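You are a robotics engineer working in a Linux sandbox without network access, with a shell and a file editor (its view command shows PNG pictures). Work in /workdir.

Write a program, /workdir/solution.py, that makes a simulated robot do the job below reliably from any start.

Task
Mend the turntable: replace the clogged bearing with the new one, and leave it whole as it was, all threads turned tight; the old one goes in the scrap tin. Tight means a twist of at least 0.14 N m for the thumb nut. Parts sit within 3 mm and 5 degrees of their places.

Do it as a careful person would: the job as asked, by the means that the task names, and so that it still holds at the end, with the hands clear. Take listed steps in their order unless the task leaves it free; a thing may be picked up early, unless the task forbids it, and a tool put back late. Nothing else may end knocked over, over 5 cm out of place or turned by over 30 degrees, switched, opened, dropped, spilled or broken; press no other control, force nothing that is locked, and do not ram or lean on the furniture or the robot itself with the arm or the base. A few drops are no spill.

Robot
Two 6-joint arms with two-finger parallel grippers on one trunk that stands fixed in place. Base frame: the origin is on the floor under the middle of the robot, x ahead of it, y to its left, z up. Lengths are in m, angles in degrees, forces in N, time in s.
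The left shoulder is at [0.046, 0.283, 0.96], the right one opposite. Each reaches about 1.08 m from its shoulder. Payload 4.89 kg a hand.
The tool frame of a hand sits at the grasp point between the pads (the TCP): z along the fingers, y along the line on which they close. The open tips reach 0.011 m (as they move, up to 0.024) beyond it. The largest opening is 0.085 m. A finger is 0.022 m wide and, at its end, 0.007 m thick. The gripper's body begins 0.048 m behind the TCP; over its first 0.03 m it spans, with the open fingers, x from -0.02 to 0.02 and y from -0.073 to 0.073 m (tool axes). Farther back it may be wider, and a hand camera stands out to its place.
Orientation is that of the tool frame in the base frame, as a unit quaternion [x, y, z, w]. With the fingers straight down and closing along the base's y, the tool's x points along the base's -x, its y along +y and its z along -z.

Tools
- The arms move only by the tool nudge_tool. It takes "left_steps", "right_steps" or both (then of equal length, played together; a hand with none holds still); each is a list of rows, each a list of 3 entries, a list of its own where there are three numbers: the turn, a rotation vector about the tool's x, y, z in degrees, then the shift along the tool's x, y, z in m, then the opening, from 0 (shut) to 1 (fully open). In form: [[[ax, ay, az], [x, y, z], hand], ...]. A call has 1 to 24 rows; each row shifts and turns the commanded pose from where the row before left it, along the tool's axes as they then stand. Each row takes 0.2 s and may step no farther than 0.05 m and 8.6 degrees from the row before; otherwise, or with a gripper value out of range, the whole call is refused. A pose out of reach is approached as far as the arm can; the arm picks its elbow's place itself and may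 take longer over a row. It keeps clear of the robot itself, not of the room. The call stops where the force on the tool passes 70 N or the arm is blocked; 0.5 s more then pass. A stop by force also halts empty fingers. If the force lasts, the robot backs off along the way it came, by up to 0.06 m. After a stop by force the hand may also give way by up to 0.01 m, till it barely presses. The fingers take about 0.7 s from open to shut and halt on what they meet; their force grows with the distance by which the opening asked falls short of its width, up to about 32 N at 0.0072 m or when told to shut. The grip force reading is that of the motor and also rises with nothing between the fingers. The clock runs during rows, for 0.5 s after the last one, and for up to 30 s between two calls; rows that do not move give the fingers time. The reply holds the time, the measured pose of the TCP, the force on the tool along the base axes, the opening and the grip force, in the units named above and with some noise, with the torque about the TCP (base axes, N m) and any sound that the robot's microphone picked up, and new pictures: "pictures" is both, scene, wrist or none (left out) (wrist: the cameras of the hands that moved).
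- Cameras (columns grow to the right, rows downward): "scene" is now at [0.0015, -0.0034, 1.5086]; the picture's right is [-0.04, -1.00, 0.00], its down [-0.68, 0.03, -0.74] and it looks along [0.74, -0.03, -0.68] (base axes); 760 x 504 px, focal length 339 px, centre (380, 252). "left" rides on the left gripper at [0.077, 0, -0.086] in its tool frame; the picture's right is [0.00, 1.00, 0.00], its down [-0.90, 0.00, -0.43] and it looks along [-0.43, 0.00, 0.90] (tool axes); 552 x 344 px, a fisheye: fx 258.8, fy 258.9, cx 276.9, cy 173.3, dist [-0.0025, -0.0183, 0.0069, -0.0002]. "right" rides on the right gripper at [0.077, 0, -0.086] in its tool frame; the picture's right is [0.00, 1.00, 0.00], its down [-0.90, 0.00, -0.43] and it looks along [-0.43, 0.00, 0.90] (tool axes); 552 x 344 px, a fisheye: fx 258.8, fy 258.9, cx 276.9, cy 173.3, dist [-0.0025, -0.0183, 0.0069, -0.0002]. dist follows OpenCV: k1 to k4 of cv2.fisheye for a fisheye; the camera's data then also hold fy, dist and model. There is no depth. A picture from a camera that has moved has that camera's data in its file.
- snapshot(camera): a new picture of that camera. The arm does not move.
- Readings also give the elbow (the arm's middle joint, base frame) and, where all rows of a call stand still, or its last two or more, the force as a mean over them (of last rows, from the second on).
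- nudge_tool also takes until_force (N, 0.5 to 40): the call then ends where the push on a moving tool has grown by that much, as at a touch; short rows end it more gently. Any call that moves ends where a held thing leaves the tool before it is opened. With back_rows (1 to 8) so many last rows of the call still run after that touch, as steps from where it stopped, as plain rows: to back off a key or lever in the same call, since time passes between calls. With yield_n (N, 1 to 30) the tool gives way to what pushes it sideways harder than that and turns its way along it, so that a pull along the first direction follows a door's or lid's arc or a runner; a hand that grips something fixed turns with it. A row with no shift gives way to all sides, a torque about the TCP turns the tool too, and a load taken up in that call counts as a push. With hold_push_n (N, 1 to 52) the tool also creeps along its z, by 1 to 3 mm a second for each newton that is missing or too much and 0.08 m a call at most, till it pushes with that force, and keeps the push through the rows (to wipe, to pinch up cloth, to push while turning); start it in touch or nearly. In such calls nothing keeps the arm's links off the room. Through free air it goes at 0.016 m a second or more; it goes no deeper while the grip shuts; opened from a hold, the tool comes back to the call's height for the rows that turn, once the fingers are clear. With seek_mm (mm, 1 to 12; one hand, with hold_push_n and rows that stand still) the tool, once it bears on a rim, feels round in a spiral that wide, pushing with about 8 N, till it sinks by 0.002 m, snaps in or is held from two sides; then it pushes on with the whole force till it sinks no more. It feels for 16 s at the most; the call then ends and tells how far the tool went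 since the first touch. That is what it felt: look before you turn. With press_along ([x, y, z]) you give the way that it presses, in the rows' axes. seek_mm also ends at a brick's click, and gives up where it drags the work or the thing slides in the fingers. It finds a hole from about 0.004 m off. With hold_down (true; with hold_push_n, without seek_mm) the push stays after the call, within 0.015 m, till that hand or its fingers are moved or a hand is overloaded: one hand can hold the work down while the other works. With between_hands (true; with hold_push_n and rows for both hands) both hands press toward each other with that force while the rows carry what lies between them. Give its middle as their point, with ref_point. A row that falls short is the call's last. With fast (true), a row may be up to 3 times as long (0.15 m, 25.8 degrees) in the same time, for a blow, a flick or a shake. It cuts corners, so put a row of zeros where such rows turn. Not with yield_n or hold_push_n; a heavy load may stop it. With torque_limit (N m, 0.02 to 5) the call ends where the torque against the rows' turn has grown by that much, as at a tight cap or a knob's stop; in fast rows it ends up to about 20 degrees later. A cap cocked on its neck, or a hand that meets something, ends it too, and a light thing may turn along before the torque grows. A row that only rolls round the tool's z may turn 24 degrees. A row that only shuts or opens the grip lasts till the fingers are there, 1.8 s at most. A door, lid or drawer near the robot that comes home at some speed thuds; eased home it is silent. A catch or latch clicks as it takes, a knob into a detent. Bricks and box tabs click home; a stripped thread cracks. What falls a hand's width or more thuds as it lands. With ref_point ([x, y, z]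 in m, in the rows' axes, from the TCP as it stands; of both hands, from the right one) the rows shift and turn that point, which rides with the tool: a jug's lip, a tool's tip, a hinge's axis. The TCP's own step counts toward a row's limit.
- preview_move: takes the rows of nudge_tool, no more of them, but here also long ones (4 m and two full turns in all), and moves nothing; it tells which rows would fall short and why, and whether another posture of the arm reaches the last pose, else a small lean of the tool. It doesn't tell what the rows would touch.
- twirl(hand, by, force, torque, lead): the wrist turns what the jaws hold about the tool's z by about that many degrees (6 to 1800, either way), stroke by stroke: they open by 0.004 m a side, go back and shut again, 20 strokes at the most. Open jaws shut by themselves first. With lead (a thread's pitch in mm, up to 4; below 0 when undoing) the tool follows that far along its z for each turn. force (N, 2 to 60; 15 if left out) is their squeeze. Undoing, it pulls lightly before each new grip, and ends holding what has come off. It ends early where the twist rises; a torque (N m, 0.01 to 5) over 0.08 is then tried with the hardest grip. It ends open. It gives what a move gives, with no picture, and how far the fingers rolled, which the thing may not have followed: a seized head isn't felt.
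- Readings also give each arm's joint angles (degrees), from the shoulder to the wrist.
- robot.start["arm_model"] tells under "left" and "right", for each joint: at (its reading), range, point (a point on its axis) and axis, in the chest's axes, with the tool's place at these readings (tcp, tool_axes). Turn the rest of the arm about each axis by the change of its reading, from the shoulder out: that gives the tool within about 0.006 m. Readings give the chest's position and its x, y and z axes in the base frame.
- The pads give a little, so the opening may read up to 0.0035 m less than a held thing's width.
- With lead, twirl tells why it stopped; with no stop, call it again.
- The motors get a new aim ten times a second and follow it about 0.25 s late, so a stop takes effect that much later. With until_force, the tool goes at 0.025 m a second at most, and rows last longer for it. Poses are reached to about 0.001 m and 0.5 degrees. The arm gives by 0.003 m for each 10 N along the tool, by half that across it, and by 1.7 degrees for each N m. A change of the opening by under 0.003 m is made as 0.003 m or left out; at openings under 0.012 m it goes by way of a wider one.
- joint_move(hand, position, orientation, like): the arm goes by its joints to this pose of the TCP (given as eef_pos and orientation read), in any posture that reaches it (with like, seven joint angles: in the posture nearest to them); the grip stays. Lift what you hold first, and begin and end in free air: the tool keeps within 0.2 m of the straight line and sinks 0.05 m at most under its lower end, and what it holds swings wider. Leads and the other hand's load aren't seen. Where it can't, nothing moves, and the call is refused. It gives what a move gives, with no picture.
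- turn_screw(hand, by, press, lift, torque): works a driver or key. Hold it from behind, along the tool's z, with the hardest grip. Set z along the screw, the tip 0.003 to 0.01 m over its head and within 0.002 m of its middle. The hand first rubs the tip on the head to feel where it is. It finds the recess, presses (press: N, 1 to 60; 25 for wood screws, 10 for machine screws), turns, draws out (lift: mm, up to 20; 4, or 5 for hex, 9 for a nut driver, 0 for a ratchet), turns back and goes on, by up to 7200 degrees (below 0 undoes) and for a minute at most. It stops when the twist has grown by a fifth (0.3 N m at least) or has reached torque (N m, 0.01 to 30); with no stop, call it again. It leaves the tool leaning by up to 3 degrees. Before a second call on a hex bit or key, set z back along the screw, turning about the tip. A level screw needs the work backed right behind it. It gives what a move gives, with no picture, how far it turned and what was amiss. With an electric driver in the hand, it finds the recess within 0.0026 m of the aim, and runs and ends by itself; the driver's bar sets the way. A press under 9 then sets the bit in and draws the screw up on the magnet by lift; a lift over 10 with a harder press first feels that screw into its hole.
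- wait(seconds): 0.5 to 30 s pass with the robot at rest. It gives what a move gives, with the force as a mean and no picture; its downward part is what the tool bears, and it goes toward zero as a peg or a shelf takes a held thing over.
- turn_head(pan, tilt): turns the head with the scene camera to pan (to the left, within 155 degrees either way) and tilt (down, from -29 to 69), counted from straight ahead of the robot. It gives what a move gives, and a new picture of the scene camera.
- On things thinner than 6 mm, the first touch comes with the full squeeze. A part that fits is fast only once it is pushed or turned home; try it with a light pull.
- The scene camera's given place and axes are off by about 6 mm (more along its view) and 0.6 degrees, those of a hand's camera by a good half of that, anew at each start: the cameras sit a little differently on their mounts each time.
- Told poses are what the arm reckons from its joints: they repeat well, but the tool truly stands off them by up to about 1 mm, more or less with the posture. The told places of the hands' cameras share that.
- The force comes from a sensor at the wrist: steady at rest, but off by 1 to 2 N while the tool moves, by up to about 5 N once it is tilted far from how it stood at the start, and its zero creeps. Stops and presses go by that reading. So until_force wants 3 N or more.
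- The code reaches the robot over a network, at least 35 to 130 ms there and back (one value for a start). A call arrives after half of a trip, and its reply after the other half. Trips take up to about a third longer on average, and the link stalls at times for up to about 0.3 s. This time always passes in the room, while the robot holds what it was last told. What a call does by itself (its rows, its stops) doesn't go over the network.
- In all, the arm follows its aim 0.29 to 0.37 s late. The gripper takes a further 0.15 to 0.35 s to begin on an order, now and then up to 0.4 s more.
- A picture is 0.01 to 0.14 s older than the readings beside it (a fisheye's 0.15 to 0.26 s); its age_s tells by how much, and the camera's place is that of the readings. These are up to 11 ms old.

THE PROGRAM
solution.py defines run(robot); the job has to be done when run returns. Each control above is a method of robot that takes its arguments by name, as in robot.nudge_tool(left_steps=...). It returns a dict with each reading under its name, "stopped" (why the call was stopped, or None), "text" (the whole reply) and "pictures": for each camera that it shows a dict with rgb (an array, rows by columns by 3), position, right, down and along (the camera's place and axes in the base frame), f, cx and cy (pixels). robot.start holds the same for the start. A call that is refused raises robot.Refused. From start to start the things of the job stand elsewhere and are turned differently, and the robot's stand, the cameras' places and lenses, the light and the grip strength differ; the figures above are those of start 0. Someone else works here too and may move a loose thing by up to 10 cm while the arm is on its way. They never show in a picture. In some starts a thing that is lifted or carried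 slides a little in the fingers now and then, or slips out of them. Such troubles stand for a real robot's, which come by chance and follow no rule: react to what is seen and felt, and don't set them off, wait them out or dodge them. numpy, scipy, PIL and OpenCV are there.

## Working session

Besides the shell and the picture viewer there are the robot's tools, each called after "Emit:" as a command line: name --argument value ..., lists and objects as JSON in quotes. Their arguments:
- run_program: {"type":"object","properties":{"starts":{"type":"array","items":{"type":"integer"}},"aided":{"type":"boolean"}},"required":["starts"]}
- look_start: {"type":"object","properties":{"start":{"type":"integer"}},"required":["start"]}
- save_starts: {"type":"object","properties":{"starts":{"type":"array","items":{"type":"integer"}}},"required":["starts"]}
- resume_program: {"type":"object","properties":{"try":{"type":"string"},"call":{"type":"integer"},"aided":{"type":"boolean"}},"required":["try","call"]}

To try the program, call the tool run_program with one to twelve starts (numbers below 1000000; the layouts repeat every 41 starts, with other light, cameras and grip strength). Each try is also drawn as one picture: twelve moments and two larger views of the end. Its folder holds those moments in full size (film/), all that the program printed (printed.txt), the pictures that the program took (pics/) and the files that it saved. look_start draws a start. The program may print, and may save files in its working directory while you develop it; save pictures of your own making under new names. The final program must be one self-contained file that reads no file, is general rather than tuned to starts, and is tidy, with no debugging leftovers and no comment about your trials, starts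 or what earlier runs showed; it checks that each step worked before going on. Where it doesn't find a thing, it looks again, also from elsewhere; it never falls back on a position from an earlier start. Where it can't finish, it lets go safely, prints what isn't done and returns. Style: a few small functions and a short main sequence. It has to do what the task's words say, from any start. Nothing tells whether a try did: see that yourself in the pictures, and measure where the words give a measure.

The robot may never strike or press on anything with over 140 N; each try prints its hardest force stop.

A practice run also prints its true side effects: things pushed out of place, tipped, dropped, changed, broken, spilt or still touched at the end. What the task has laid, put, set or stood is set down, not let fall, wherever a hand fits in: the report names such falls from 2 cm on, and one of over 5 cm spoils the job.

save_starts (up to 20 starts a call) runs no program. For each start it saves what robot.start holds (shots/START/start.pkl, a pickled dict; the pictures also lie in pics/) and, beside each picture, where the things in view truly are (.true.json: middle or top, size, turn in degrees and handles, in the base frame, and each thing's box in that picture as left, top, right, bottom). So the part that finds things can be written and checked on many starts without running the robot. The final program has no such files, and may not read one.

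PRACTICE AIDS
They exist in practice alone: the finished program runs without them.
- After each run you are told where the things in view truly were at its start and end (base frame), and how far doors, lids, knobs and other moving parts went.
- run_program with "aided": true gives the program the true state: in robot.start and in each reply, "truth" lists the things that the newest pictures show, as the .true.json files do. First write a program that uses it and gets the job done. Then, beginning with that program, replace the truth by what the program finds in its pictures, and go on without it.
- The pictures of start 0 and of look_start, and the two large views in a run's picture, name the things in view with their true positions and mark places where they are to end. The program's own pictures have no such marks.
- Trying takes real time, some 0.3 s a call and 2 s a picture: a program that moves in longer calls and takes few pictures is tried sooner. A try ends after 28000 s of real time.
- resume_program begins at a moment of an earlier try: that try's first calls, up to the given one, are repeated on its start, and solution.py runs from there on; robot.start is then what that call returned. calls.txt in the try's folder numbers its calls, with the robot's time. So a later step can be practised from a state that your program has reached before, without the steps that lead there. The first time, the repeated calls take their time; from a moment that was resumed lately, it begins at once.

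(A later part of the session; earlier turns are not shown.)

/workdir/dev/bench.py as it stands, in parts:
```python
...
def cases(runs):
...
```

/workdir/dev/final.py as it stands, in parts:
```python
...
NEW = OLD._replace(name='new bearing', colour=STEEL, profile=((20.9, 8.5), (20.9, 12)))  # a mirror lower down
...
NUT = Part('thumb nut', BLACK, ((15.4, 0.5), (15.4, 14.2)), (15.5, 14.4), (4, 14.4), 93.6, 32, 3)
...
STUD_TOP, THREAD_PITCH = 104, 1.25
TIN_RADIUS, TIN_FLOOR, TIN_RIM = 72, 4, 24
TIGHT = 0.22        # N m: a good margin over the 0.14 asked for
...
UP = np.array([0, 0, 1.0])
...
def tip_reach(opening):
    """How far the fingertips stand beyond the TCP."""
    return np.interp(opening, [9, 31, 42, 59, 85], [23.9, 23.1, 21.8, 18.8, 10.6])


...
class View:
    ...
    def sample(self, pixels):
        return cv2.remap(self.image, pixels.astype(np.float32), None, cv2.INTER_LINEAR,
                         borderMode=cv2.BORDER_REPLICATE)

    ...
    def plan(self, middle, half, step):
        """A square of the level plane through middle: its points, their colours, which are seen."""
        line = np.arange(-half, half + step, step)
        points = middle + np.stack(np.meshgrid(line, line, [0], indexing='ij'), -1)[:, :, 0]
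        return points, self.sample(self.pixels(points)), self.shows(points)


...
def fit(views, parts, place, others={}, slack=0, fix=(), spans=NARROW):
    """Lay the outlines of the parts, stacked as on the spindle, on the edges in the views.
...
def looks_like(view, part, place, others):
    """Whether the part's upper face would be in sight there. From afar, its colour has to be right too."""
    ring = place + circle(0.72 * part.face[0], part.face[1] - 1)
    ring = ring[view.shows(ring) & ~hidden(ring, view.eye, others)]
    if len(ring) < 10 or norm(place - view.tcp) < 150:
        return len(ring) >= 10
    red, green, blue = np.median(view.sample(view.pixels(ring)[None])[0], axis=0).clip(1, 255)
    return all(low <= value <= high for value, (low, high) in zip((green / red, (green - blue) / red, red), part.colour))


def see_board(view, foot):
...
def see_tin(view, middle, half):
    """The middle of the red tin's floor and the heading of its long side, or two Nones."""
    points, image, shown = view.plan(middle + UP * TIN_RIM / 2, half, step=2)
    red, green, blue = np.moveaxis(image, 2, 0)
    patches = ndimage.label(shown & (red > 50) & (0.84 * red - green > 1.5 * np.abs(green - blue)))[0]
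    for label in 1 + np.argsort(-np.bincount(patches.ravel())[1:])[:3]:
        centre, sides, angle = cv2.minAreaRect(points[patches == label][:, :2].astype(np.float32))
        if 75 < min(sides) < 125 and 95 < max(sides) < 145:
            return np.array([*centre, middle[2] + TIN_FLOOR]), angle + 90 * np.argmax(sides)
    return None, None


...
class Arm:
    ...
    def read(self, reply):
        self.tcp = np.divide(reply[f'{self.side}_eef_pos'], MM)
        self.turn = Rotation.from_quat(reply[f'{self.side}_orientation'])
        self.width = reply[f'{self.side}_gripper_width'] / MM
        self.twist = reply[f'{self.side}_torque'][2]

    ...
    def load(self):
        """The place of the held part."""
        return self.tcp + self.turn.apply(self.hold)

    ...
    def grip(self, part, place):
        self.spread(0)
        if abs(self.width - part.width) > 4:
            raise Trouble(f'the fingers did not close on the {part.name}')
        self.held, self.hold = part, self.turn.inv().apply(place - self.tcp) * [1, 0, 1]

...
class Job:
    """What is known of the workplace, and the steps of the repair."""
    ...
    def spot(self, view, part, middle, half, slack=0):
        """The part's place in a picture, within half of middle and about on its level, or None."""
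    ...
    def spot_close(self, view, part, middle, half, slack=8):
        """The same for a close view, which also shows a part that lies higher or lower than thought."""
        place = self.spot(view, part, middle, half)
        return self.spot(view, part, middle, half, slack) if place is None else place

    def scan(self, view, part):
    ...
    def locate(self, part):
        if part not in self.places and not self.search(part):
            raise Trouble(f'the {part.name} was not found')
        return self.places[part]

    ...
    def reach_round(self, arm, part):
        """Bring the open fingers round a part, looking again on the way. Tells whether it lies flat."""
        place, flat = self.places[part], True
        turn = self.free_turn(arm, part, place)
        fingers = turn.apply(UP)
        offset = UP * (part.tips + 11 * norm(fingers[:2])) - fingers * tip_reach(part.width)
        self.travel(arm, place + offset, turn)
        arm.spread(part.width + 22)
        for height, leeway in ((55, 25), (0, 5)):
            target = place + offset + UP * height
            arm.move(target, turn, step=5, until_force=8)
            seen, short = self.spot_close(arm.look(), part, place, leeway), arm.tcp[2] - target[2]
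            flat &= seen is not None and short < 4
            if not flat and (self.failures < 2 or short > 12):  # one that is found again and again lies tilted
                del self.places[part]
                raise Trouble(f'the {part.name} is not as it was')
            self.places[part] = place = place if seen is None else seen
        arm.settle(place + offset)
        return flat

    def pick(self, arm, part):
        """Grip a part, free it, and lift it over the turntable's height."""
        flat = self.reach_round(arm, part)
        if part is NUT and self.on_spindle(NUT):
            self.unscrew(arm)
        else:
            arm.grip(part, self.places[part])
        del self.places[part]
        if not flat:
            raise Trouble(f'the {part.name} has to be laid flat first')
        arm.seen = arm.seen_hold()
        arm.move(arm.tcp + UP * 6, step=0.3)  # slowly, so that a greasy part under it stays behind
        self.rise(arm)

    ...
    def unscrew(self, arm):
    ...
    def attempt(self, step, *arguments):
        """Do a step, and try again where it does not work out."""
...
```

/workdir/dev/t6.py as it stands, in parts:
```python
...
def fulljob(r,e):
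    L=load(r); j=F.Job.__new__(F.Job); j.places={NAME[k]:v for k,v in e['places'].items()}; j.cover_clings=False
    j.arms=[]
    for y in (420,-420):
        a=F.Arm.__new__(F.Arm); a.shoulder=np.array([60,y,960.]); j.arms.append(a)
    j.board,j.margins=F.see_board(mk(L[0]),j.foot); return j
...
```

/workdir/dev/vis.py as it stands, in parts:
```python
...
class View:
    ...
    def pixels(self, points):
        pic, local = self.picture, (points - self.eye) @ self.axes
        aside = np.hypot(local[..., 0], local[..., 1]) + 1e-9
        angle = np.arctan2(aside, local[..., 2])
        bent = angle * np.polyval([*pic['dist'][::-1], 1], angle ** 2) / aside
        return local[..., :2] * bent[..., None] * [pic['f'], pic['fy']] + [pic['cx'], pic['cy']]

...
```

```bash
cd /workdir && cat dev/hook.py dev/far.py; for s in 0 1 2 5; do echo == $s; cat runs/024_start$s/out.txt | cut -c1-220 | head -60; done
```

```text
# ---- DEV HOOK
import sys as _sys, pickle as _pk, traceback as _tb
np.set_printoptions(suppress=True, precision=1, linewidth=200)
_S = dict(log=[], depth=0, t=0, truth={}, tag='')
def _true(part):
    t = _S['truth'].get(getattr(part, 'name', '').replace('foot', 'turntable foot'))
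    return None if t is None else np.array([*t['centre'][:2], t['foot_top_z'][0]]) * 1e3
def _out(*a): print('%6.1f' % _S['t'], ' ' * _S['depth'], *a, file=_S['f'])
class _Robot:
    def __init__(s, r): s.r = r; s.start = r.start; s.Refused = r.Refused
    def nudge_tool(s, **k):
        r = s.r.nudge_tool(**k); _S['t'] = r['clock']; _S['last'] = r
        extra = [l for l in r['text'].split('\n') if 'heard' in l]
        side = 'left' if 'left_steps' in k else 'right'
        if (r['stopped'] and 'by as much' not in r['stopped']) or extra: _out('STOP', str(r['stopped'])[11:75], extra, np.array(r[side + '_eef_pos']) * 1e3, 'F', r[side + '_ft_force'], 'T', r[side + '_torque'], 'w', r[side + '_gripper_width'])
        return r
    def snapshot(s, **k):
        r = s.r.snapshot(**k); _S['truth'] = {t['name']: t for t in r.get('truth', [])}; return r
def _fmt(a): return a.name if isinstance(a, Part) else a.side if isinstance(a, Arm) else 'view' if isinstance(a, View) else a
def _wrap(cls, name, after=None):
    f = getattr(cls, name)
    def g(self, *a, **k):
        if after is None: _out(name, *map(_fmt, a)); _S['tag'] = name + ' ' + ' '.join(x.name for x in a if isinstance(x, Part))
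        _S['depth'] += 1
        try: r = f(self, *a, **k)
        except Trouble as e:
            if not getattr(e, 'told', 0): _out('TROUBLE', e); e.told = 1
            raise
        finally: _S['depth'] -= 1
        if after: after(self, r, *a, **k)
        return r
    setattr(cls, name, g)
def _err(p, part):
    t = _true(part); return ('truth ?',) if t is None else ('true', t, _S['truth'].get(part.name, {}).get('tilt')) if p is None else ('err', p - t, _S['truth'].get(part.name, {}).get('tilt'))
def _look(a, v):
    _S['log'].append(dict(tag=_S['tag'], side=a.side, pic=v.picture, p=a.tcp / 1e3, q=a.turn.as_quat(), w=a.width / 1e3, truth=_S['truth'], fix=a.fix, t=_S['t'], places={k.name: x for k, x in _S['job'].places.items()}))
for _n in ('survey', 'search', 'park', 'pick', 'mount', 'scrap', 'put_down', 'make_safe', 'screw_on', 'unscrew', 'tighten', 'inspect'): _wrap(Job, _n)
_wrap(Arm, 'look', _look)
_wrap(Job, 'spot', lambda j, r, v, part, m, h, *a, **k: _out('spot', len(_S['log']) - 1, part.name, h, r, *_err(r, part)))
_wrap(Job, 'calibrate', lambda j, r, a: _out('cal', a.side, a.fix, j.foot, *_err(j.foot, FOOT)))
_wrap(Job, 'inspect', lambda j, r: _out('foot', j.foot, *_err(j.foot, FOOT)))
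_wrap(Job, 'lower', lambda j, r, a, p, *x, **k: _out('lowered %.1f' % r, 'off', (a.load - p)[:2]))
_wrap(Job, 'tighten', lambda j, r, a: _out('twist', a.twist))
_wrap(Arm, 'seen_hold', lambda a, r: _out('hold', len(_S['log']) - 1, a.hold, 'seen', r, *_err(a.load, a.held)))
_wrap(Arm, 'grip', lambda a, r, part, p: part is NUT and _S['tag'].startswith(('unscrew', 'screw')) or _out('grip', a.hold, 'w', a.width))
_wrap(Arm, 'settle', lambda a, r, t: _out('settled', (a.tcp - t)[:2]))
_init = Job.__init__
def _init2(s, r): _init(s, r); _S['job'] = s
Job.__init__ = _init2
_run = run
def run(robot):
    _S['f'] = open('out.txt', 'w', buffering=1)
    try: _run(_Robot(robot))
    except Exception: print(_tb.format_exc()[-700:])
    finally:
        _out('END'); _pk.dump(_S['log'], open('log.pkl', 'wb'))

# ---- DEV: far and off-board places
def _far(robot):
    job = Job(robot); job.attempt(job.survey); arm = job.arms[0]
    plain = Job.free_turn
    for target, lean in ((job.foot + [122, 170, 0], 25), (job.foot + [-30, 425, -10], 0)):
        Job.free_turn = lambda s, a, p, pl: a.facing(pl, lean=lean)
        job.pick(arm, NEW); Job.free_turn = plain
        job.put_down(arm, target); del job.places[NEW]; _out('MOVED', target, arm.distance(target))
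        job.attempt(job.fetch, job.main, NEW); _out('FETCHED', job.main.turn.apply(UP))
        job.put_down(job.main, job.free_spot(NEW, [job.main, arm]))
    job.rest(job.busy)
_run = _far
== 0
   0.0  survey
  37.9   cal right [-0.2 -1.4 -4.3 -0.4  0.2  0.3] [815.   -0.3 750. ] err [ 0.  -0.3 -0. ] None
  68.0   cal left [-2.  -0.2  1.2  0.4  0.4 -0. ] [814.6  -0.1 749.7] err [-0.4 -0.1 -0.3] None
  68.0   search new bearing
  72.5    spot 15 new bearing 4 None true [735. 195. 750.] 0
  72.5    spot 15 new bearing 450 [733.9 194.6 749.7] err [-1.1 -0.4 -0.3] 0
  72.5  pick left new bearing
  81.5   spot 16 new bearing 25 [734.2 194.9 749.7] err [-0.8 -0.1 -0.3] 0
  85.6   spot 17 new bearing 5 [735.4 194.3 749.7] err [ 0.4 -0.7 -0.3] 0
  88.9   settled [ 0.3 -0.5]
  91.1    TROUBLE the fingers did not close on the new bearing
  91.1  END
== 1
   0.0  survey
  38.8   cal right [-3.3  2.  -0.1 -0.2  0.4 -0. ] [864.9 100.2 749.5] err [-0.1  0.2 -0.5] None
  69.4   cal left [-3.   1.3  3.8 -0.5  0.1 -0.6] [864.8 100.1 749.8] err [-0.2  0.1 -0.2] None
  69.4   search new bearing
  73.9    spot 15 new bearing 4 None true [893. 270. 750.] 0
  73.9    spot 15 new bearing 450 [892.3 271.6 749.8] err [-0.7  1.6 -0.2] 0
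  73.9  pick left new bearing
  83.3   spot 16 new bearing 25 [892.4 270.  749.8] err [-0.6  0.  -0.2] 0
  87.6   spot 17 new bearing 5 [893.7 269.7 749.8] err [ 0.7 -0.3 -0.2] 0
  91.0   settled [ 0.4 -0.2]
  93.2   grip [ 4.8  0.  31.1] w 42.099999999999994
  94.2   hold 18 [ 4.8  0.  31.1] seen [ 5.4 -0.4 30.3] err [ 0.6  0.6 -0.2] 0
 101.9  put_down left [986.8 270.1 749.8]
 109.1   lowered -0.2 off [0. 0.]
 112.9  MOVED [986.8 270.1 749.8] 938.9691799374565
 112.9  search new bearing
 119.2   spot 19 new bearing 4 None true [986. 270. 750.] 0
 119.2   spot 19 new bearing 450 [985.9 272.4 749.8] err [-0.1  2.4 -0.2] 0
 119.2  park new bearing left
 119.2   pick left new bearing
 128.9    spot 20 new bearing 25 [986.5 270.  749.8] err [ 0.5  0.  -0.2] 0
 133.2    spot 21 new bearing 5 [986.7 270.2 749.8] err [ 0.7  0.2 -0.2] 0
 136.6    settled [-0.8  0.7]
 138.8    grip [ 2.  -0.  30.6] w 42.099999999999994
 139.7    hold 22 [ 2.  -0.  30.6] seen [ 4.2 -0.1 28. ] err [-0.2 -0.2 -0.2] 0
 147.5   put_down left [740.8 140.1 749.8]
 155.6    lowered 0.2 off [0.1 0.8]
 159.4  pick left new bearing
 167.5   spot 23 new bearing 25 [740.5 141.2 749.8] err [-0.5  0.2 -0.2] 0
 171.7   spot 24 new bearing 5 [740.7 140.8 749.8] err [-0.3 -0.2 -0.2] 0
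 175.2   settled [0.7 0.8]
 177.4   grip [ 0.3 -0.  26.6] w 42.099999999999994
 178.3   hold 25 [ 0.3 -0.  26.6] seen [ 0.7 -0.1 26. ] err [ 0.1 -0.3 -0.2] 0
 186.0  FETCHED [-0.  0. -1.]
 186.0  put_down left [740.8 140.1 749.8]
 192.6   lowered 0.1 off [ 0.6 -0.5]
 196.4  pick left new bearing
 202.9   spot 26 new bearing 25 [740.8 139.6 749.8] err [-0.2 -0.4 -0.2] 0
 207.2   spot 27 new bearing 5 [741.2 139.8 749.8] err [ 0.2 -0.2 -0.2] 0
 210.6   settled [-0.3 -0.7]
 212.8   grip [-0.1  0.  27.7] w 42.099999999999994
 213.8   hold 28 [-0.1  0.  27.7] seen [ 0.3 -0.2 26.8] err [-0.   0.1 -0.2] 0
 221.5  put_down left [834.8 525.1 739.8]
 230.5   lowered -0.1 off [ 0.2 -0.4]
 234.6  MOVED [834.8 525.1 739.8] 782.0508388935415
 234.6  search new bearing
 240.4   spot 29 new bearing 4 None true [835. 525. 740.] 0
 240.4   spot 29 new bearing 450 [826.9 515.9 749.8] err [-8.1 -9.1  9.8] 0
 240.4  pick left new bearing
 251.1   spot 30 new bearing 25 [828.6 522.6 749.8] err [-6.4 -2.4  9.8] 0
 255.3   spot 31 new bearing 5 None true [835. 525. 740.] 0
 255.3   spot 31 new bearing 5 None true [835. 525. 740.] 0
 255.3   TROUBLE the new bearing is not as it was
 255.3  make_safe
 258.0   inspect
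 262.5  foot [864.8 100.1 749.8] err [-0.2  0.1 -0.2] None
 262.5  search new bearing
 267.0   spot 33 new bearing 4 None true [835. 525. 740.] 0
 267.0   spot 33 new bearing 450 [826.7 515.9 749.8] err [-8.3 -9.1  9.8] 0
 267.0  pick left new bearing
== 2
   0.0  survey
  40.4   cal right [-0.1 -0.9  3.  -0.2  0.4 -0.1] [865.7  49.7 750. ] err [ 0.7 -0.3 -0. ] None
  73.3   cal left [-3.6  1.5 -3.6 -0.2  0.1 -0.1] [864.5  50.5 748.8] err [-0.5  0.5 -1.2] None
  73.3   search new bearing
  78.1    spot 15 new bearing 4 None true [824. 232. 750.] 0
  78.1    spot 15 new bearing 450 [823.7 233.1 748.8] err [-0.3  1.1 -1.2] 0
  78.1  pick left new bearing
  87.4   spot 16 new bearing 25 [824.3 232.3 748.8] err [ 0.3  0.3 -1.2] 0
  91.9   spot 17 new bearing 5 None true [824. 232. 750.] 0
  91.9   spot 17 new bearing 5 None true [824. 232. 750.] 0
  91.9   TROUBLE the new bearing is not as it was
  91.9  END
== 5
   0.0  survey
  33.2   cal left [ 1.7 -0.5 -7.5  0.   0.4  0. ] [815.1 -49.4 750.3] err [0.1 0.6 0.3] None
  63.2   cal right [ 5.7  1.6  1.4 -0.1  0.5  0.2] [815.1 -50.7 749.4] err [ 0.1 -0.7 -0.6] None
  63.2   search new bearing
  67.5    spot 15 new bearing 4 None true [741. 119. 750.] 0
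  67.5    spot 15 new bearing 450 [740.4 119.5 749.4] err [-0.6  0.5 -0.6] 0
  67.5  pick left new bearing
  80.2   spot 16 new bearing 25 [741.6 119.2 749.4] err [ 0.6  0.2 -0.6] 0
  84.4   spot 17 new bearing 5 [742.8 118.9 749.4] err [ 1.8 -0.1 -0.6] 0
  87.7   settled [0.1 0.4]
  89.7   grip [ 4.2 -0.  31.1] w 42.0
  90.6   hold 18 [ 4.2 -0.  31.1] seen [ 5.1 -0.4 29.7] err [ 2.   0.4 -0.6] 0
  98.2  put_down left [937.1 119.3 749.4]
 105.8   lowered -0.1 off [-0.1  0.6]
 109.5  MOVED [937.1 119.3 749.4] 927.1136745362579
 109.5  search new bearing
 117.8   spot 19 new bearing 4 None true [935. 120. 750.] 0
 117.8   spot 19 new bearing 450 None true [935. 120. 750.] 0
 117.8   spot 19 new bearing 450 None true [935. 120. 750.] 0
 117.8   spot 19 new bearing 66 None true [935. 120. 750.] 0
 117.8   spot 19 new bearing 21 None true [935. 120. 750.] 0
 117.8   spot 19 new bearing 26 None true [935. 120. 750.] 0
 117.8   spot 19 new bearing 70 None true [935. 120. 750.] 0
 117.8   spot 19 new bearing 35 None true [935. 120. 750.] 0
 117.8   spot 19 new bearing 15.4 None true [935. 120. 750.] 0
 123.0   spot 20 new bearing 4 None true [935. 120. 750.] 0
 123.0   spot 20 new bearing 450 [897.5  85.1 749.4] err [-37.5 -34.9  -0.6] 0
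 123.0  park new bearing right
 123.0   pick left new bearing
 135.3    spot 21 new bearing 25 None true [935. 120. 750.] 0
 135.3    spot 21 new bearing 25 None true [935. 120. 750.] 0
 135.3    TROUBLE the new bearing is not as it was
 135.3  make_safe
 137.1   inspect
 146.8  foot [815.1 -50.7 749.4] err [ 0.1 -0.7 -0.6] None
 146.8  search new bearing
 150.6   spot 23 new bearing 4 None true [935. 120. 750.] 0
 150.6   spot 23 new bearing 450 None true [935. 120. 750.] 0
 150.6   spot 23 new bearing 450 None true [935. 120. 750.] 0
 150.6   spot 23 new bearing 66 None true [935. 120. 750.] 0
 150.6   spot 23 new bearing 21 None true [935. 120. 750.] 0
 150.6   spot 23 new bearing 26 None true [935. 120. 750.] 0
 150.6   spot 23 new bearing 70 None true [935. 120. 750.] 0
 150.6   spot 23 new bearing 35 None true [935. 120. 750.] 0
 150.6   spot 23 new bearing 15.4 None true [935. 120. 750.] 0
 155.7   spot 24 new bearing 4 None true [935. 120. 750.] 0
 155.7   spot 24 new bearing 450 [934.3 121.1 749.4] err [-0.7  1.1 -0.6] 0
 155.7  park new bearing right
 155.7   pick left new bearing
 167.8    spot 25 new bearing 25 [935.3 120.3 749.4] err [ 0.3  0.3 -0.6] 0
 171.7    spot 26 new bearing 5 [936.3 120.3 749.4] err [ 1.3  0.3 -0.6] 0
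 175.0    settled [0.1 0.5]
 176.9    grip [ 1.9 -0.  29.1] w 42.0
 177.8    hold 27 [ 1.9 -0.  29.1] seen [ 4.1  0.1 26.5] err [ 1.6  0.1 -0.6] 0
 185.5   put_down left [ 699.1 -110.7  749.4]
 193.8    lowered 0.1 off [ 0.2 -0.4]
 197.6  pick right new bearing
 211.5   spot 28 new bearing 25 [ 698.1 -111.7  749.4] err [ 0.1 -0.7 -0.6] 0
 215.4   spot 29 new bearing 5 [ 698.5 -111.7  749.4] err [ 0.5 -0.7 -0.6] 0
 215.4   settled [-0.2 -0.2]
```

```bash
cd /workdir && sed -n 60,140p runs/024_start5/out.txt | cut -c1-200; cat dev/crop.py dev/logm.py dev/bench.py dev/t9.py
```

```text
 215.4   settled [-0.2 -0.2]
 217.6   grip [-0.   0.  26.9] w 41.599999999999994
 218.5   hold 30 [-0.   0.  26.9] seen [ 0.2 -0.4 26.6] err [ 0.5 -0.9 -0.6] 0
 226.1  FETCHED [ 0.  0. -1.]
 226.1  put_down right [ 699.1 -110.7  749.4]
 232.7   lowered 0.1 off [0.3 0.2]
 236.4  pick left new bearing
 250.1   spot 31 new bearing 25 [ 699.8 -110.1  749.4] err [ 0.8 -0.1 -0.6] 0
 254.2   spot 32 new bearing 5 [ 700.3 -110.   749.4] err [ 1.3 -0.  -0.6] 0
 257.5   settled [-0.4  0.3]
 259.6   grip [ 0.1  0.  27.2] w 42.0
 260.4   hold 33 [ 0.1  0.  27.2] seen [ 1.2 -0.2 25.2] err [ 1.2 -0.2 -0.6] 0
 268.1  put_down left [785.1 374.3 739.4]
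 277.7   lowered -0.2 off [ 0.7 -0.5]
 281.6  MOVED [785.1 374.3 739.4] 726.440619850606
 281.6  search new bearing
 289.3   spot 34 new bearing 4 None true [785. 373. 740.] 0
 289.3   spot 34 new bearing 450 [779.8 344.2 749.4] err [ -5.2 -28.8   9.4] 0
 289.3  park new bearing right
 289.3   pick left new bearing
 301.3    spot 35 new bearing 25 None true [785. 373. 740.] 0
 301.3    spot 35 new bearing 25 None true [785. 373. 740.] 0
 301.3    TROUBLE the new bearing is not as it was
 301.3  make_safe
 303.1   inspect
 309.9  foot [815.1 -50.7 749.4] err [ 0.1 -0.7 -0.6] None
 309.9  search new bearing
 313.8   spot 37 new bearing 4 None true [785. 373. 740.] 0
 313.8   spot 37 new bearing 450 [779.5 345.  749.4] err [ -5.5 -28.    9.4] 0
 313.8  park new bearing right
 313.8   pick left new bearing
 325.6    spot 38 new bearing 25 None true [785. 373. 740.] 0
 325.6    spot 38 new bearing 25 None true [785. 373. 740.] 0
 325.6    TROUBLE the new bearing is not as it was
 325.6  make_safe
 327.4   inspect
 334.1  foot [815.1 -50.7 749.4] err [ 0.1 -0.7 -0.6] None
 334.1  search new bearing
 339.2   spot 40 new bearing 4 None true [785. 373. 740.] 0
 339.2   spot 40 new bearing 450 [894.7  83.5 749.4] err [ 109.7 -289.5    9.4] 0
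 339.2  park new bearing right
 339.2   pick left new bearing
 351.1    spot 41 new bearing 25 None true [785. 373. 740.] 0
 351.1    spot 41 new bearing 25 None true [785. 373. 740.] 0
 355.2    spot 42 new bearing 5 None true [785. 373. 740.] 0
 355.2    spot 42 new bearing 5 None true [785. 373. 740.] 0
 357.4    settled [-0.   0.1]
 359.1     TROUBLE the fingers did not close on the new bearing
 359.1  make_safe
 363.2   inspect
 372.9  foot [815.1 -50.7 749.4] err [ 0.1 -0.7 -0.6] None
 372.9  park new bearing right
 372.9   pick left new bearing
 387.2    spot 44 new bearing 25 None true [785. 373. 740.] 0
 387.2    spot 44 new bearing 25 None true [785. 373. 740.] 0
 391.2    spot 45 new bearing 5 None true [785. 373. 740.] 0
 391.2    spot 45 new bearing 5 None true [785. 373. 740.] 0
 394.5    settled [ 0.1 -0. ]
 396.4     TROUBLE the fingers did not close on the new bearing
 396.4  make_safe
 400.4   inspect
 408.3  foot [815.1 -50.7 749.4] err [ 0.1 -0.7 -0.6] None
 408.3  park new bearing right
 408.3   pick left new bearing
 422.3    spot 47 new bearing 25 None true [785. 373. 740.] 0
 422.3    spot 47 new bearing 25 None true [785. 373. 740.] 0
 426.3    spot 48 new bearing 5 None true [785. 373. 740.] 0
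 426.3    spot 48 new bearing 5 None true [785. 373. 740.] 0
 429.6    settled [-0.3 -0.2]
 431.3     TROUBLE the fingers did not close on the new bearing
 431.3  make_safe
 435.2   inspect
 443.3  foot [815.1 -50.7 749.4] err [ 0.1 -0.7 -0.6] None
 443.3  park new bearing right
 443.3   pick left new bearing
 457.0    spot 50 new bearing 25 None true [785. 373. 740.] 0
 457.0    spot 50 new bearing 25 None true [785. 373. 740.] 0
 461.1    spot 51 new bearing 5 None true [785. 373. 740.] 0
 461.1    spot 51 new bearing 5 None true [785. 373. 740.] 0
 464.4    settled [-0.1  0.4]
 466.3     TROUBLE the fingers did not close on the new bearing
import sys,pickle,cv2,numpy as np; sys.path.insert(0,'dev'); import final as F
from scipy.spatial.transform import Rotation
def mk(e): return F.View(e['pic'],e['fix'],e['p']*1e3,Rotation.from_quat(e['q']),e['w']*1e3)
PARTS={k:getattr(F,k) for k in('OLD','NEW','COVER','PLATE','CHUCK','NUT','FOOT')}
def tp(e,p):
    t=e['truth'].get(p.name.replace('foot','turntable foot')); return None if t is None else np.array([*t['centre'][:2],t['foot_top_z'][0]])*1e3
_c={}
def load(r):
    if r not in _c: _c[r]=pickle.load(open(f'runs/{r.replace("_","_start")}/log.pkl','rb'))
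    return _c[r]
if __name__=='__main__':
    ims=[]
    for a in sys.argv[1:]:
        r,i,n=a.split(':'); e=load(r)[int(i)]; v=mk(e); p=PARTS[n]; c=tp(e,p)
        c=e['places'][p.name] if c is None else c
        u=v.pixels(c+[0,0,p.face[1]]); h=int(1.8*F.radius(p)*259/np.linalg.norm(v.eye-c))
        im=cv2.getRectSubPix(e['pic']['rgb'],(2*h,2*h),tuple(map(float,u)))[::-1,::-1,::-1]
        im=cv2.resize(im,(300,300),interpolation=cv2.INTER_CUBIC); cv2.putText(im,a,(3,14),0,0.5,(255,0,255),1); ims.append(im)
    k=min(5,len(ims))
    while len(ims)%k: ims.append(ims[0]*0)
    cv2.imwrite('/tmp/a.png',np.vstack([np.hstack(ims[i:i+k]) for i in range(0,len(ims),k)]))
import sys,pickle,cv2,numpy as np
# logm.py run cols scale idx...
L=pickle.load(open(sys.argv[1]+'/log.pkl','rb'))
if len(sys.argv)==2:
    print([(i,e['tag']) for i,e in enumerate(L)]); sys.exit()
cols,sc=int(sys.argv[2]),float(sys.argv[3]); ims=[]
for i in map(int,sys.argv[4:]):
    im=L[i]['pic']['rgb'][::-1,::-1,::-1]
    if im.shape[0]==344: im=im[:,76:-76]
    im=cv2.resize(im,None,fx=sc,fy=sc,interpolation=cv2.INTER_CUBIC)
    cv2.putText(im,f"{i} {L[i]['tag']}",(5,18),0,0.6,(0,255,255),2); ims.append(im)
while len(ims)%cols: ims.append(np.zeros_like(ims[0]))
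cv2.imwrite('/tmp/a.png',np.vstack([np.hstack(ims[i:i+cols]) for i in range(0,len(ims),cols)]))
import sys,re; sys.path.insert(0,'dev'); from crop import *
np.set_printoptions(suppress=True, precision=2, linewidth=200)
NAME={p.name:p for p in PARTS.values()}
def cases(runs):
    for r in runs:
        L=load(r); off={}
        for l in open(f'runs/{r.replace("_","_start")}/out.txt'):
            m=re.search(r'cal (\w+) .* err \[(.*)\]',l)
            if m: off[m[1]]=np.array(m[2].split(),float)
            m=re.search(r'(spot|hold) (\d+) (\w+ \w+)? ?(\d+)?',l)
            if not m: continue
            e=L[int(m[2])]
            if m[1]=='spot': yield r,int(m[2]),e,NAME[m[3]],int(m[4]),off[e['side']]
def job(e):
    j=F.Job.__new__(F.Job); j.places={NAME[k]:v for k,v in e['places'].items()}; j.is_open=lambda p,part: True; return j
if __name__=='__main__':
    rng=np.random.default_rng(0); R={}
    for a in sys.argv[1:]:
        if '=' in a: exec('F.'+a)
    for r,i,e,p,half,off in cases([a for a in sys.argv[1:] if '=' not in a]):
        t=tp(e,p)
        if t is None or half>60 or np.hypot(*(t[:2]-e['p'][:2]*1e3))>25: continue
        t=t+off; t[2]=750+off[2]+min([0,4,13,p.seat],key=lambda z:abs(750+off[2]+z-t[2])); v=mk(e); j=job(e); others={k:x for k,x in j.places.items() if k is not p}
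        g=F.round_spots(v,p,t+np.r_[rng.uniform(-4,4,2),0],15)[:4]
        fits=[F.fit([v],[p],x,others) for x in g]; q,sc,_=max(fits,key=lambda f:f[1])
        wrong=max([f[1] for f in fits if F.apart(f[0],q)>1.5]+[0])
        d=(Rotation.from_quat(e['q']).inv().apply(q-t))
        k=(p.name,'spindle' if t[2]>775 else 'board','near' if np.linalg.norm(v.eye-t)<150 else 'far')
        R.setdefault(k,[]).append((*d[:2],sc,wrong))
        if F.apart(q,t)>1.5 or sc<0.62 or not F.looks_like(v,p,q,others): print('  BAD',r,i,p.name,q-t,round(sc,2))
    for k,a in sorted(R.items()):
        a=np.array(a); print(*k,len(a),'mean',a[:,:2].mean(0),'sd',a[:,:2].std(0),'score min/med',a[:,2].min().round(2),np.median(a[:,2]).round(2),'wrong',a[:,3].max().round(2))
# offline: scan on overview pictures, and replay of close spot calls
import sys,re,time,glob; sys.path.insert(0,'dev'); from bench import *
from multiprocessing import Pool
def fulljob(r,e,b={}):
    L=load(r); j=F.Job.__new__(F.Job); j.places={NAME[k]:v for k,v in e['places'].items()}; j.cover_clings=False; j.tin=None
    j.arms=[]
    for y in (420,-420):
        a=F.Arm.__new__(F.Arm); a.shoulder=np.array([60,y,960.]); j.arms.append(a)
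    if r not in b: b[r]=F.see_board(mk(L[0]),j.foot)
    j.board,j.margins=b[r]; return j
def work(r):
    L=load(r); out=[]; n=0; T=0
    for i,e in enumerate(L):
        if not(e['p'][2]>1.0 and 'foot' in e['places'] and i>12): continue
        n+=1
        if n>4: break
        j=fulljob(r,e); v=mk(e); t=tp(e,F.PLATE); j.cover_clings=t is not None and 760<t[2]<766
        for p in (F.OLD,F.NEW,F.COVER,F.PLATE,F.CHUCK,F.NUT):
            if tp(e,p) is not None: j.places[p]=tp(e,p)
        if j.cover_clings: j.places.pop(F.COVER,None)
        for p in (F.OLD,F.NEW,F.COVER,F.PLATE,F.CHUCK,F.NUT):
            keep=dict(j.places); j.places.pop(p,None); t0=time.time(); q=j.scan(v,p); T=max(T,time.time()-t0); j.places=keep; t=tp(e,p)
            if (q is None)!=(t is None) or (q is not None and np.linalg.norm(q-t)>6): out.append(f'\n   scan {i} {e["side"]} {p.name} {q} {t}')
    return f'{r} n={n} T={T:.1f}'+''.join(out)
if __name__=='__main__':
    runs=sys.argv[1:] or [d.split('/')[1].replace('start','') for d in sorted(glob.glob('runs/01[34]_*'))]
    with Pool(2) as P:
        for x in P.imap(work,runs): print(x,flush=True)
```

```bash
cd /workdir/dev && python crop.py 024_0:17:NEW 024_2:17:NEW 024_1:17:NEW 024_5:17:NEW 2>&1 | tail
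```

```text
Traceback (most recent call last):
  File "/workdir/dev/crop.py", line 14, in <module>
    r,i,n=a.split(':'); e=load(r)[int(i)]; v=mk(e); p=PARTS[n]; c=tp(e,p)
                          ~~~~^^^
  File "/workdir/dev/crop.py", line 9, in load
    if r not in _c: _c[r]=pickle.load(open(f'runs/{r.replace("_","_start")}/log.pkl','rb'))
                                      ~~~~^^^^^^^^^^^^^^^^^^^^^^^^^^^^^^^^^^^^^^^^^^^^^^^^
FileNotFoundError: [Errno 2] No such file or directory: 'runs/024_start0/log.pkl'
```

```bash
cd /workdir && python dev/logm.py runs/024_start2 2 1.5 16 17 && cp /tmp/a.png /tmp/b.png && python dev/crop.py 024_0:17:NEW 024_2:17:NEW 024_1:17:NEW 024_5:17:NEW 2>&1 | tail
```

```text
(no output)
```

View /tmp/a.png

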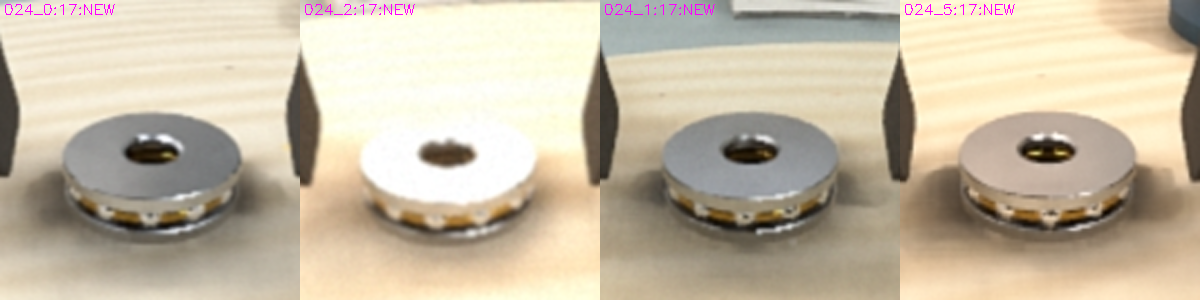

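```bash
cd /workdir && cat > dev/t20.py <<'E'
import sys; sys.path.insert(0,'dev'); from t9 import *
ims=[]
for i,c in ((20,[897.5,85.1,749.4]),(40,[894.7,83.5,749.4]),(19,[935,120,750]),(41,[894.7,83.5,749.4])):
    e=load('024_5')[i]; v=mk(e); c=np.array(c); u=v.pixels(c+[0,0,12]); h=int(5*21*259/np.linalg.norm(v.eye-c))
    im=cv2.getRectSubPix(e['pic']['rgb'],(2*h,2*h),tuple(map(float,u)))[::-1,::-1,::-1]
    ims.append(cv2.resize(im,(350,350),interpolation=cv2.INTER_CUBIC))
    print(i,F.fit([v],[F.NEW],c)[:2],F.fit([v],[F.NEW],tp(e,F.NEW))[:2], np.linalg.norm(v.eye-c))
cv2.imwrite('/tmp/a.png',np.hstack(ims))
E
python dev/t20.py
```

```text
20 (array([897.68,  86.34, 749.4 ]), np.float64(0.9238095238095239)) (array([933.71, 119.76, 750.  ]), np.float64(0.7699237377161071)) 644.3503295715748
40 (array([895.39,  84.64, 749.4 ]), np.float64(0.8380952380952381)) (array([785., 373., 740.]), 0) 641.6200298026816
19 (array([935, 120, 750]), 0) (array([935., 120., 750.]), 0) 525.1496040187718
41 (array([890.92,  84.43, 749.4 ]), np.float64(0.06571902227366254)) (array([785., 373., 740.]), 0) 191.02970583084976
```

View /tmp/a.png

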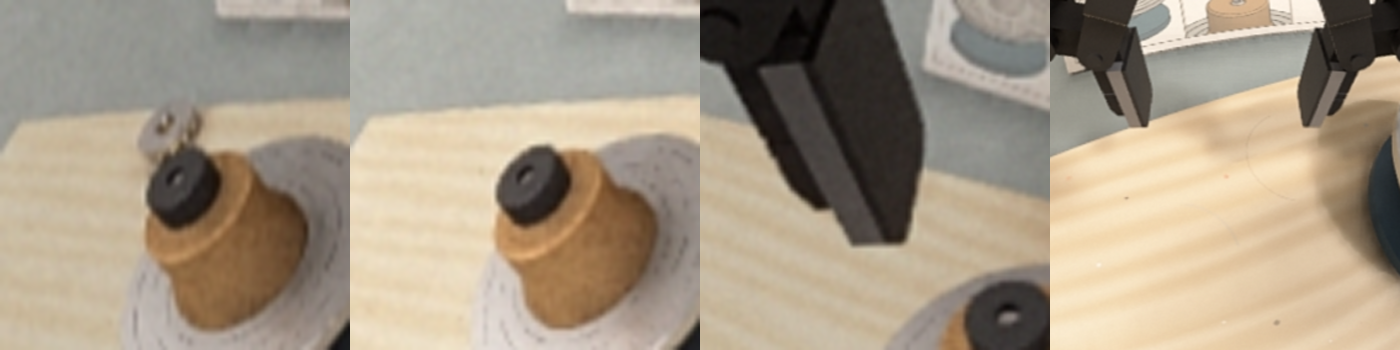

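```bash
cd /workdir && cp dev/final.py dev/final_v23.py && python - <<'E'
s=open('dev/final.py').read()
def rep(a,b):
    global s
    assert s.count(a)==1,a
    s=s.replace(a,b)
rep("view.plan(middle + UP * TIN_RIM / 2, half, step=2)","view.plan(middle + UP * TIN_RIM, half, step=2)")
rep("TIN_RADIUS, TIN_FLOOR, TIN_RIM = 72, 4, 24","TIN_RADIUS, TIN_FLOOR, TIN_RIM = 72, 4, 22")
rep("""    red, green, blue = np.median(view.sample(view.pixels(ring)[None])[0], axis=0).clip(1, 255)
    return all(low <= value <= high for value, (low, high) in zip((green / red, (green - blue) / red, red), part.colour))
""","""    red, green, blue = np.median(view.sample(view.pixels(ring)[None])[0], axis=0).clip(1, 255)
    colour = green / red, (green - blue) / red, red
    return len(ring) >= 24 and all(low <= value <= high for value, (low, high) in zip(colour, part.colour))
""")
rep("""        fingers = turn.apply(UP)
        offset = UP * (part.tips + 11 * norm(fingers[:2])) - fingers * tip_reach(part.width)
""","""        lean = norm(turn.apply(UP)[:2])  # leaning fingers take the part with their lower corners
        offset = UP * (part.tips + 3 * lean) - turn.apply([12 * lean, 0, tip_reach(part.width)])
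""")
rep("""            self.unscrew(arm)
        else:
            arm.grip(part, self.places[part])
        del self.places[part]
""","""            self.unscrew(arm)
            del self.places[NUT]
        else:
            arm.grip(part, self.places.pop(part))
""")
open('dev/final.py','w').write(s)
E
grep -n TIN_RIM dev/final.py
cat > dev/t21.py <<'E'
import sys,re,glob; sys.path.insert(0,'dev'); from t9 import *
def work(r):
    out=[]; seen=set()
    for _,i,e,p,half,off in cases([r]):
        if half not in (25,5) or (i in seen): continue
        seen.add(i); j=fulljob(r,e); v=mk(e); m=e['places'].get(p.name)
        if m is None: continue
        t=tp(e,p); j.cover_clings=p is F.PLATE and 760<m[2]<766
        a=j.spot(v,p,m,half); b=j.spot(v,p,m,half,8)
        out.append((r,i,p.name,half,None if t is None else m[2]-t[2],None if a is None or t is None else a-t,None if b is None or t is None else b-t))
    return out
if __name__=='__main__':
    runs=sys.argv[1:]
    R=[]
    with Pool(2) as P:
        for x in P.imap(work,runs): R+=x
    pickle.dump(R,open('/tmp/t21.pkl','wb'))
    G={}
    for x in R:
        if x[6] is not None and x[5] is not None: G.setdefault((x[2],x[3]),[]).append(x[6]-x[5])
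        if x[5] is None or x[6] is None or abs(x[6][2]-x[5][2])>4: print(*x)
    for k,a in sorted(G.items()): a=np.array(a); print(k,len(a),a[:,2].mean().round(1),a[:,2].std().round(1),a[:,2].min().round(1),a[:,2].max().round(1))
E
time python dev/t21.py 024_1 $(ls -d runs/023_* | sed 's/runs.//; s/start//')
```

```text
38:TIN_RADIUS, TIN_FLOOR, TIN_RIM = 72, 4, 22
244:    points, image, shown = view.plan(middle + UP * TIN_RIM, half, step=2)multiprocessing.pool.RemoteTraceback: 
"""
Traceback (most recent call last):
  File "/workdir/dev/t21.py", line 4, in work
    for _,i,e,p,half,off in cases([r]):
                            ~~~~~^^^^^
  File "/workdir/dev/bench.py", line 6, in cases
    L=load(r); off={}
  File "/workdir/dev/crop.py", line 9, in load
    if r not in _c: _c[r]=pickle.load(open(f'runs/{r.replace("_","_start")}/log.pkl','rb'))
                                      ~~~~^^^^^^^^^^^^^^^^^^^^^^^^^^^^^^^^^^^^^^^^^^^^^^^^
FileNotFoundError: [Errno 2] No such file or directory: 'runs/023_start95/log.pkl'
"""

The above exception was the direct cause of the following exception:

Traceback (most recent call last):
  File "/workdir/dev/t21.py", line 16, in <module>
    for x in P.imap(work,runs): R+=x
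             ~~~~~~^^^^^^^^^^^
FileNotFoundError: [Errno 2] No such file or directory: 'runs/023_start95/log.pkl'

real	0m18.560s
user	0m35.396s
sys	0m0.955s
```

```bash
cd /workdir && time python dev/t21.py 024_1 $(ls runs/02[13]_*/log.pkl runs/017_*/log.pkl | sed 's/runs.//; s/start//; s/.log.pkl//')
```

```text
024_1 23 new bearing 25 -0.19936241908828833 [-0.55  0.16 -0.2 ] [-3.49  1.22  4.67]
024_1 26 new bearing 25 -0.19936241908828833 [-0.15 -0.38 -0.2 ] [-3.57  0.99  5.3 ]
024_1 30 new bearing 25 9.800637580911712 [-6.37 -2.44  9.8 ] [ 1.4   0.22 -3.54]
024_1 31 new bearing 5 9.800637580911712 None None
024_1 34 new bearing 25 9.800637580911712 None [ 1.09  0.06 -2.89]
024_1 35 new bearing 5 -2.8938830159656845 None [-0.31 -0.45  0.24]
017_48 37 new bearing 25 -0.19980084151848132 [ 0.29 -0.09 -0.2 ] [-3.8   0.72  6.13]
017_52 37 new bearing 25 0.8123564153878533 [0.82 0.54 0.81] [-2.64  1.15  5.8 ]
017_53 36 new bearing 25 -0.906114171263539 None None
017_55 38 new bearing 5 -0.20665222522347904 None None
021_87 47 ringed plate 5 0.22939612456627856 None None
021_88 40 new bearing 25 0.026690967137597 [-0.11 -0.16  0.03] [-4.02  0.93  6.21]
021_88 45 new bearing 25 0.026690967137597 [-0.35 -0.72  0.03] [-3.83  0.34  5.74]
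021_89 37 new bearing 25 0.08145270144336791 [ 0.23 -0.06  0.08] [-3.66  0.58  5.19]
021_90 39 new bearing 25 -0.954334481834394 [-0.27  0.68 -0.95] [-4.69  1.05  5.55]
023_100 36 new bearing 25 -0.12376650994542615 [-0.14 -0.03 -0.12] [-4.01  1.15  5.52]
023_128 36 new bearing 25 -0.15237735331982094 [-0.2   0.28 -0.15] [-3.65  1.78  4.14]
023_96 50 cork chuck 25 -0.3339447939376896 None None
023_97 39 new bearing 25 -0.3927079827350326 [-0.29  0.31 -0.39] [-3.57  0.95  3.7 ]
('clogged bearing', 5) 46 0.6 0.6 -1.1 2.0
('clogged bearing', 25) 46 0.5 0.8 -1.5 2.5
('cork chuck', 5) 68 0.5 0.2 -0.1 0.9
('cork chuck', 25) 68 0.5 0.3 -0.1 1.1
('dust cover', 5) 17 0.4 0.5 -0.3 1.3
('dust cover', 25) 17 0.0 0.8 -1.3 1.5
('new bearing', 5) 40 1.1 0.3 0.4 1.8
('new bearing', 25) 42 0.2 3.7 -13.3 6.5
('ringed plate', 5) 72 0.6 0.4 -2.3 1.1
('ringed plate', 25) 73 0.3 0.4 -2.4 0.9
('thumb nut', 5) 68 -0.4 0.3 -1.1 0.6
('thumb nut', 25) 68 0.0 0.8 -1.5 2.1
real	1m13.893s
user	2m20.164s
sys	0m3.398s
```

```bash
cd /workdir && python - <<'E'
s=open('dev/final.py').read()
def rep(a,b):
    global s
    assert s.count(a)==1,a
    s=s.replace(a,b)
rep("""        place = self.spot(view, part, middle, half)
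        return self.spot(view, part, middle, half, slack) if place is None else place
""","""        level, free = self.spot(view, part, middle, half), self.spot(view, part, middle, half, slack)
        return free if level is None or (free is not None and free[2] < level[2] - 6) else level
""")
open('dev/final.py','w').write(s)
s=open('dev/far.py').read()
s=s.replace("job.pick(arm, NEW); Job.free_turn = plain","job.attempt(lambda: (job.locate(NEW), job.pick(arm, NEW))); Job.free_turn = plain")
open('dev/far.py','w').write(s)
E
cat dev/final.py dev/hook.py dev/far.py > solution.py
```

```text
(no output)
```

Emit:
run_program --starts '[0,2,5,1]' --aided true

```text
start 0: the program ran to its end; ended at 396 s after 249 calls; force stops 0; side effects: none; picture: runs/025_start0/film.png
truly, at the start (base frame, m): new bearing middle [0.735, 0.195, 0.756], turned -139.0 degrees; ringed plate middle [0.815, 0.0, 0.81], turned -90.0 degrees; cork chuck middle [0.815, 0.0, 0.822], turned -90.0 degrees; thumb nut middle [0.815, 0.0, 0.851], turned -90.0 degrees; scrap tin top [0.835, -0.24, 0.754], turned -90.0 degrees
truly, at the end (base frame, m): new bearing middle [0.7, 0.059, 0.756], turned -149.0 degrees; ringed plate middle [0.815, 0.0, 0.81], turned -90.0 degrees; cork chuck middle [0.815, 0.0, 0.822], turned -90.0 degrees; thumb nut middle [0.815, 0.0, 0.851], turned -90.0 degrees; scrap tin top [0.835, -0.24, 0.754], turned -90.0 degrees; scrap tin middle [0.835, -0.24, 0.762], turned -90.0 degrees
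Trouble: the new bearing is not as it was.
Trouble: the new bearing is not as it was.
Trouble: the fingers did not close on the new bearing.
Trouble: the fingers did not close on the new bearing.

start 2: the program ran to its end; ended at 292 s after 178 calls; force stops 0; side effects: none; picture: runs/025_start2/film.png
truly, at the start (base frame, m): new bearing middle [0.824, 0.232, 0.756], turned -21.0 degrees; ringed plate middle [0.865, 0.05, 0.81], turned -90.0 degrees; cork chuck middle [0.865, 0.05, 0.822], turned -90.0 degrees; thumb nut middle [0.865, 0.05, 0.851], turned -90.0 degrees; scrap tin top [0.885, -0.19, 0.754], turned -90.0 degrees
truly, at the end (base frame, m): new bearing middle [0.742, 0.104, 0.756], turned -46.0 degrees; ringed plate middle [0.865, 0.05, 0.81], turned -90.0 degrees; cork chuck middle [0.865, 0.05, 0.822], turned -90.0 degrees; thumb nut middle [0.865, 0.05, 0.851], turned -90.0 degrees; scrap tin top [0.885, -0.19, 0.754], turned -90.0 degrees
Trouble: the new bearing slipped out of the fingers.

start 5: the program ran to its end; ended at 349 s after 207 calls; force stops 0; side effects: none; picture: runs/025_start5/film.png
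truly, at the start (base frame, m): new bearing middle [0.741, 0.119, 0.756], turned -53.0 degrees; ringed plate middle [0.815, -0.05, 0.81], turned -90.0 degrees; cork chuck middle [0.815, -0.05, 0.822], turned -90.0 degrees; thumb nut middle [0.815, -0.05, 0.851], turned -90.0 degrees; scrap tin top [0.835, -0.29, 0.754], turned -90.0 degrees; scrap tin middle [0.835, -0.29, 0.762], turned -90.0 degrees
truly, at the end (base frame, m): new bearing middle [0.699, -0.11, 0.756], turned -69.0 degrees; ringed plate middle [0.815, -0.05, 0.81], turned -90.0 degrees; cork chuck middle [0.815, -0.05, 0.822], turned -90.0 degrees; thumb nut middle [0.815, -0.05, 0.851], turned -90.0 degrees; scrap tin top [0.835, -0.29, 0.754], turned -90.0 degrees; scrap tin middle [0.835, -0.29, 0.762], turned -90.0 degrees

start 1: the program ran to its end; ended at 280 s after 172 calls; force stops 0; side effects: none; picture: runs/025_start1/film.png
truly, at the start (base frame, m): new bearing middle [0.893, 0.27, 0.756], turned 137.0 degrees; ringed plate middle [0.865, 0.1, 0.81], turned -90.0 degrees; cork chuck middle [0.865, 0.1, 0.822], turned -90.0 degrees; thumb nut middle [0.865, 0.1, 0.851], turned -90.0 degrees; scrap tin top [0.885, -0.14, 0.754], turned -90.0 degrees; scrap tin middle [0.885, -0.14, 0.762], turned -90.0 degrees; turntable foot middle [0.865, 0.1, 0.802], turned -90.0 degrees; repair ware board middle [0.845, 0.1, 0.745], turned -90.0 degrees
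truly, at the end (base frame, m): new bearing middle [0.739, 0.141, 0.756], turned 124.0 degrees; ringed plate middle [0.865, 0.1, 0.81], turned -90.0 degrees; cork chuck middle [0.865, 0.1, 0.822], turned -90.0 degrees; thumb nut middle [0.865, 0.1, 0.851], turned -90.0 degrees; scrap tin top [0.885, -0.14, 0.754], turned -90.0 degrees
```

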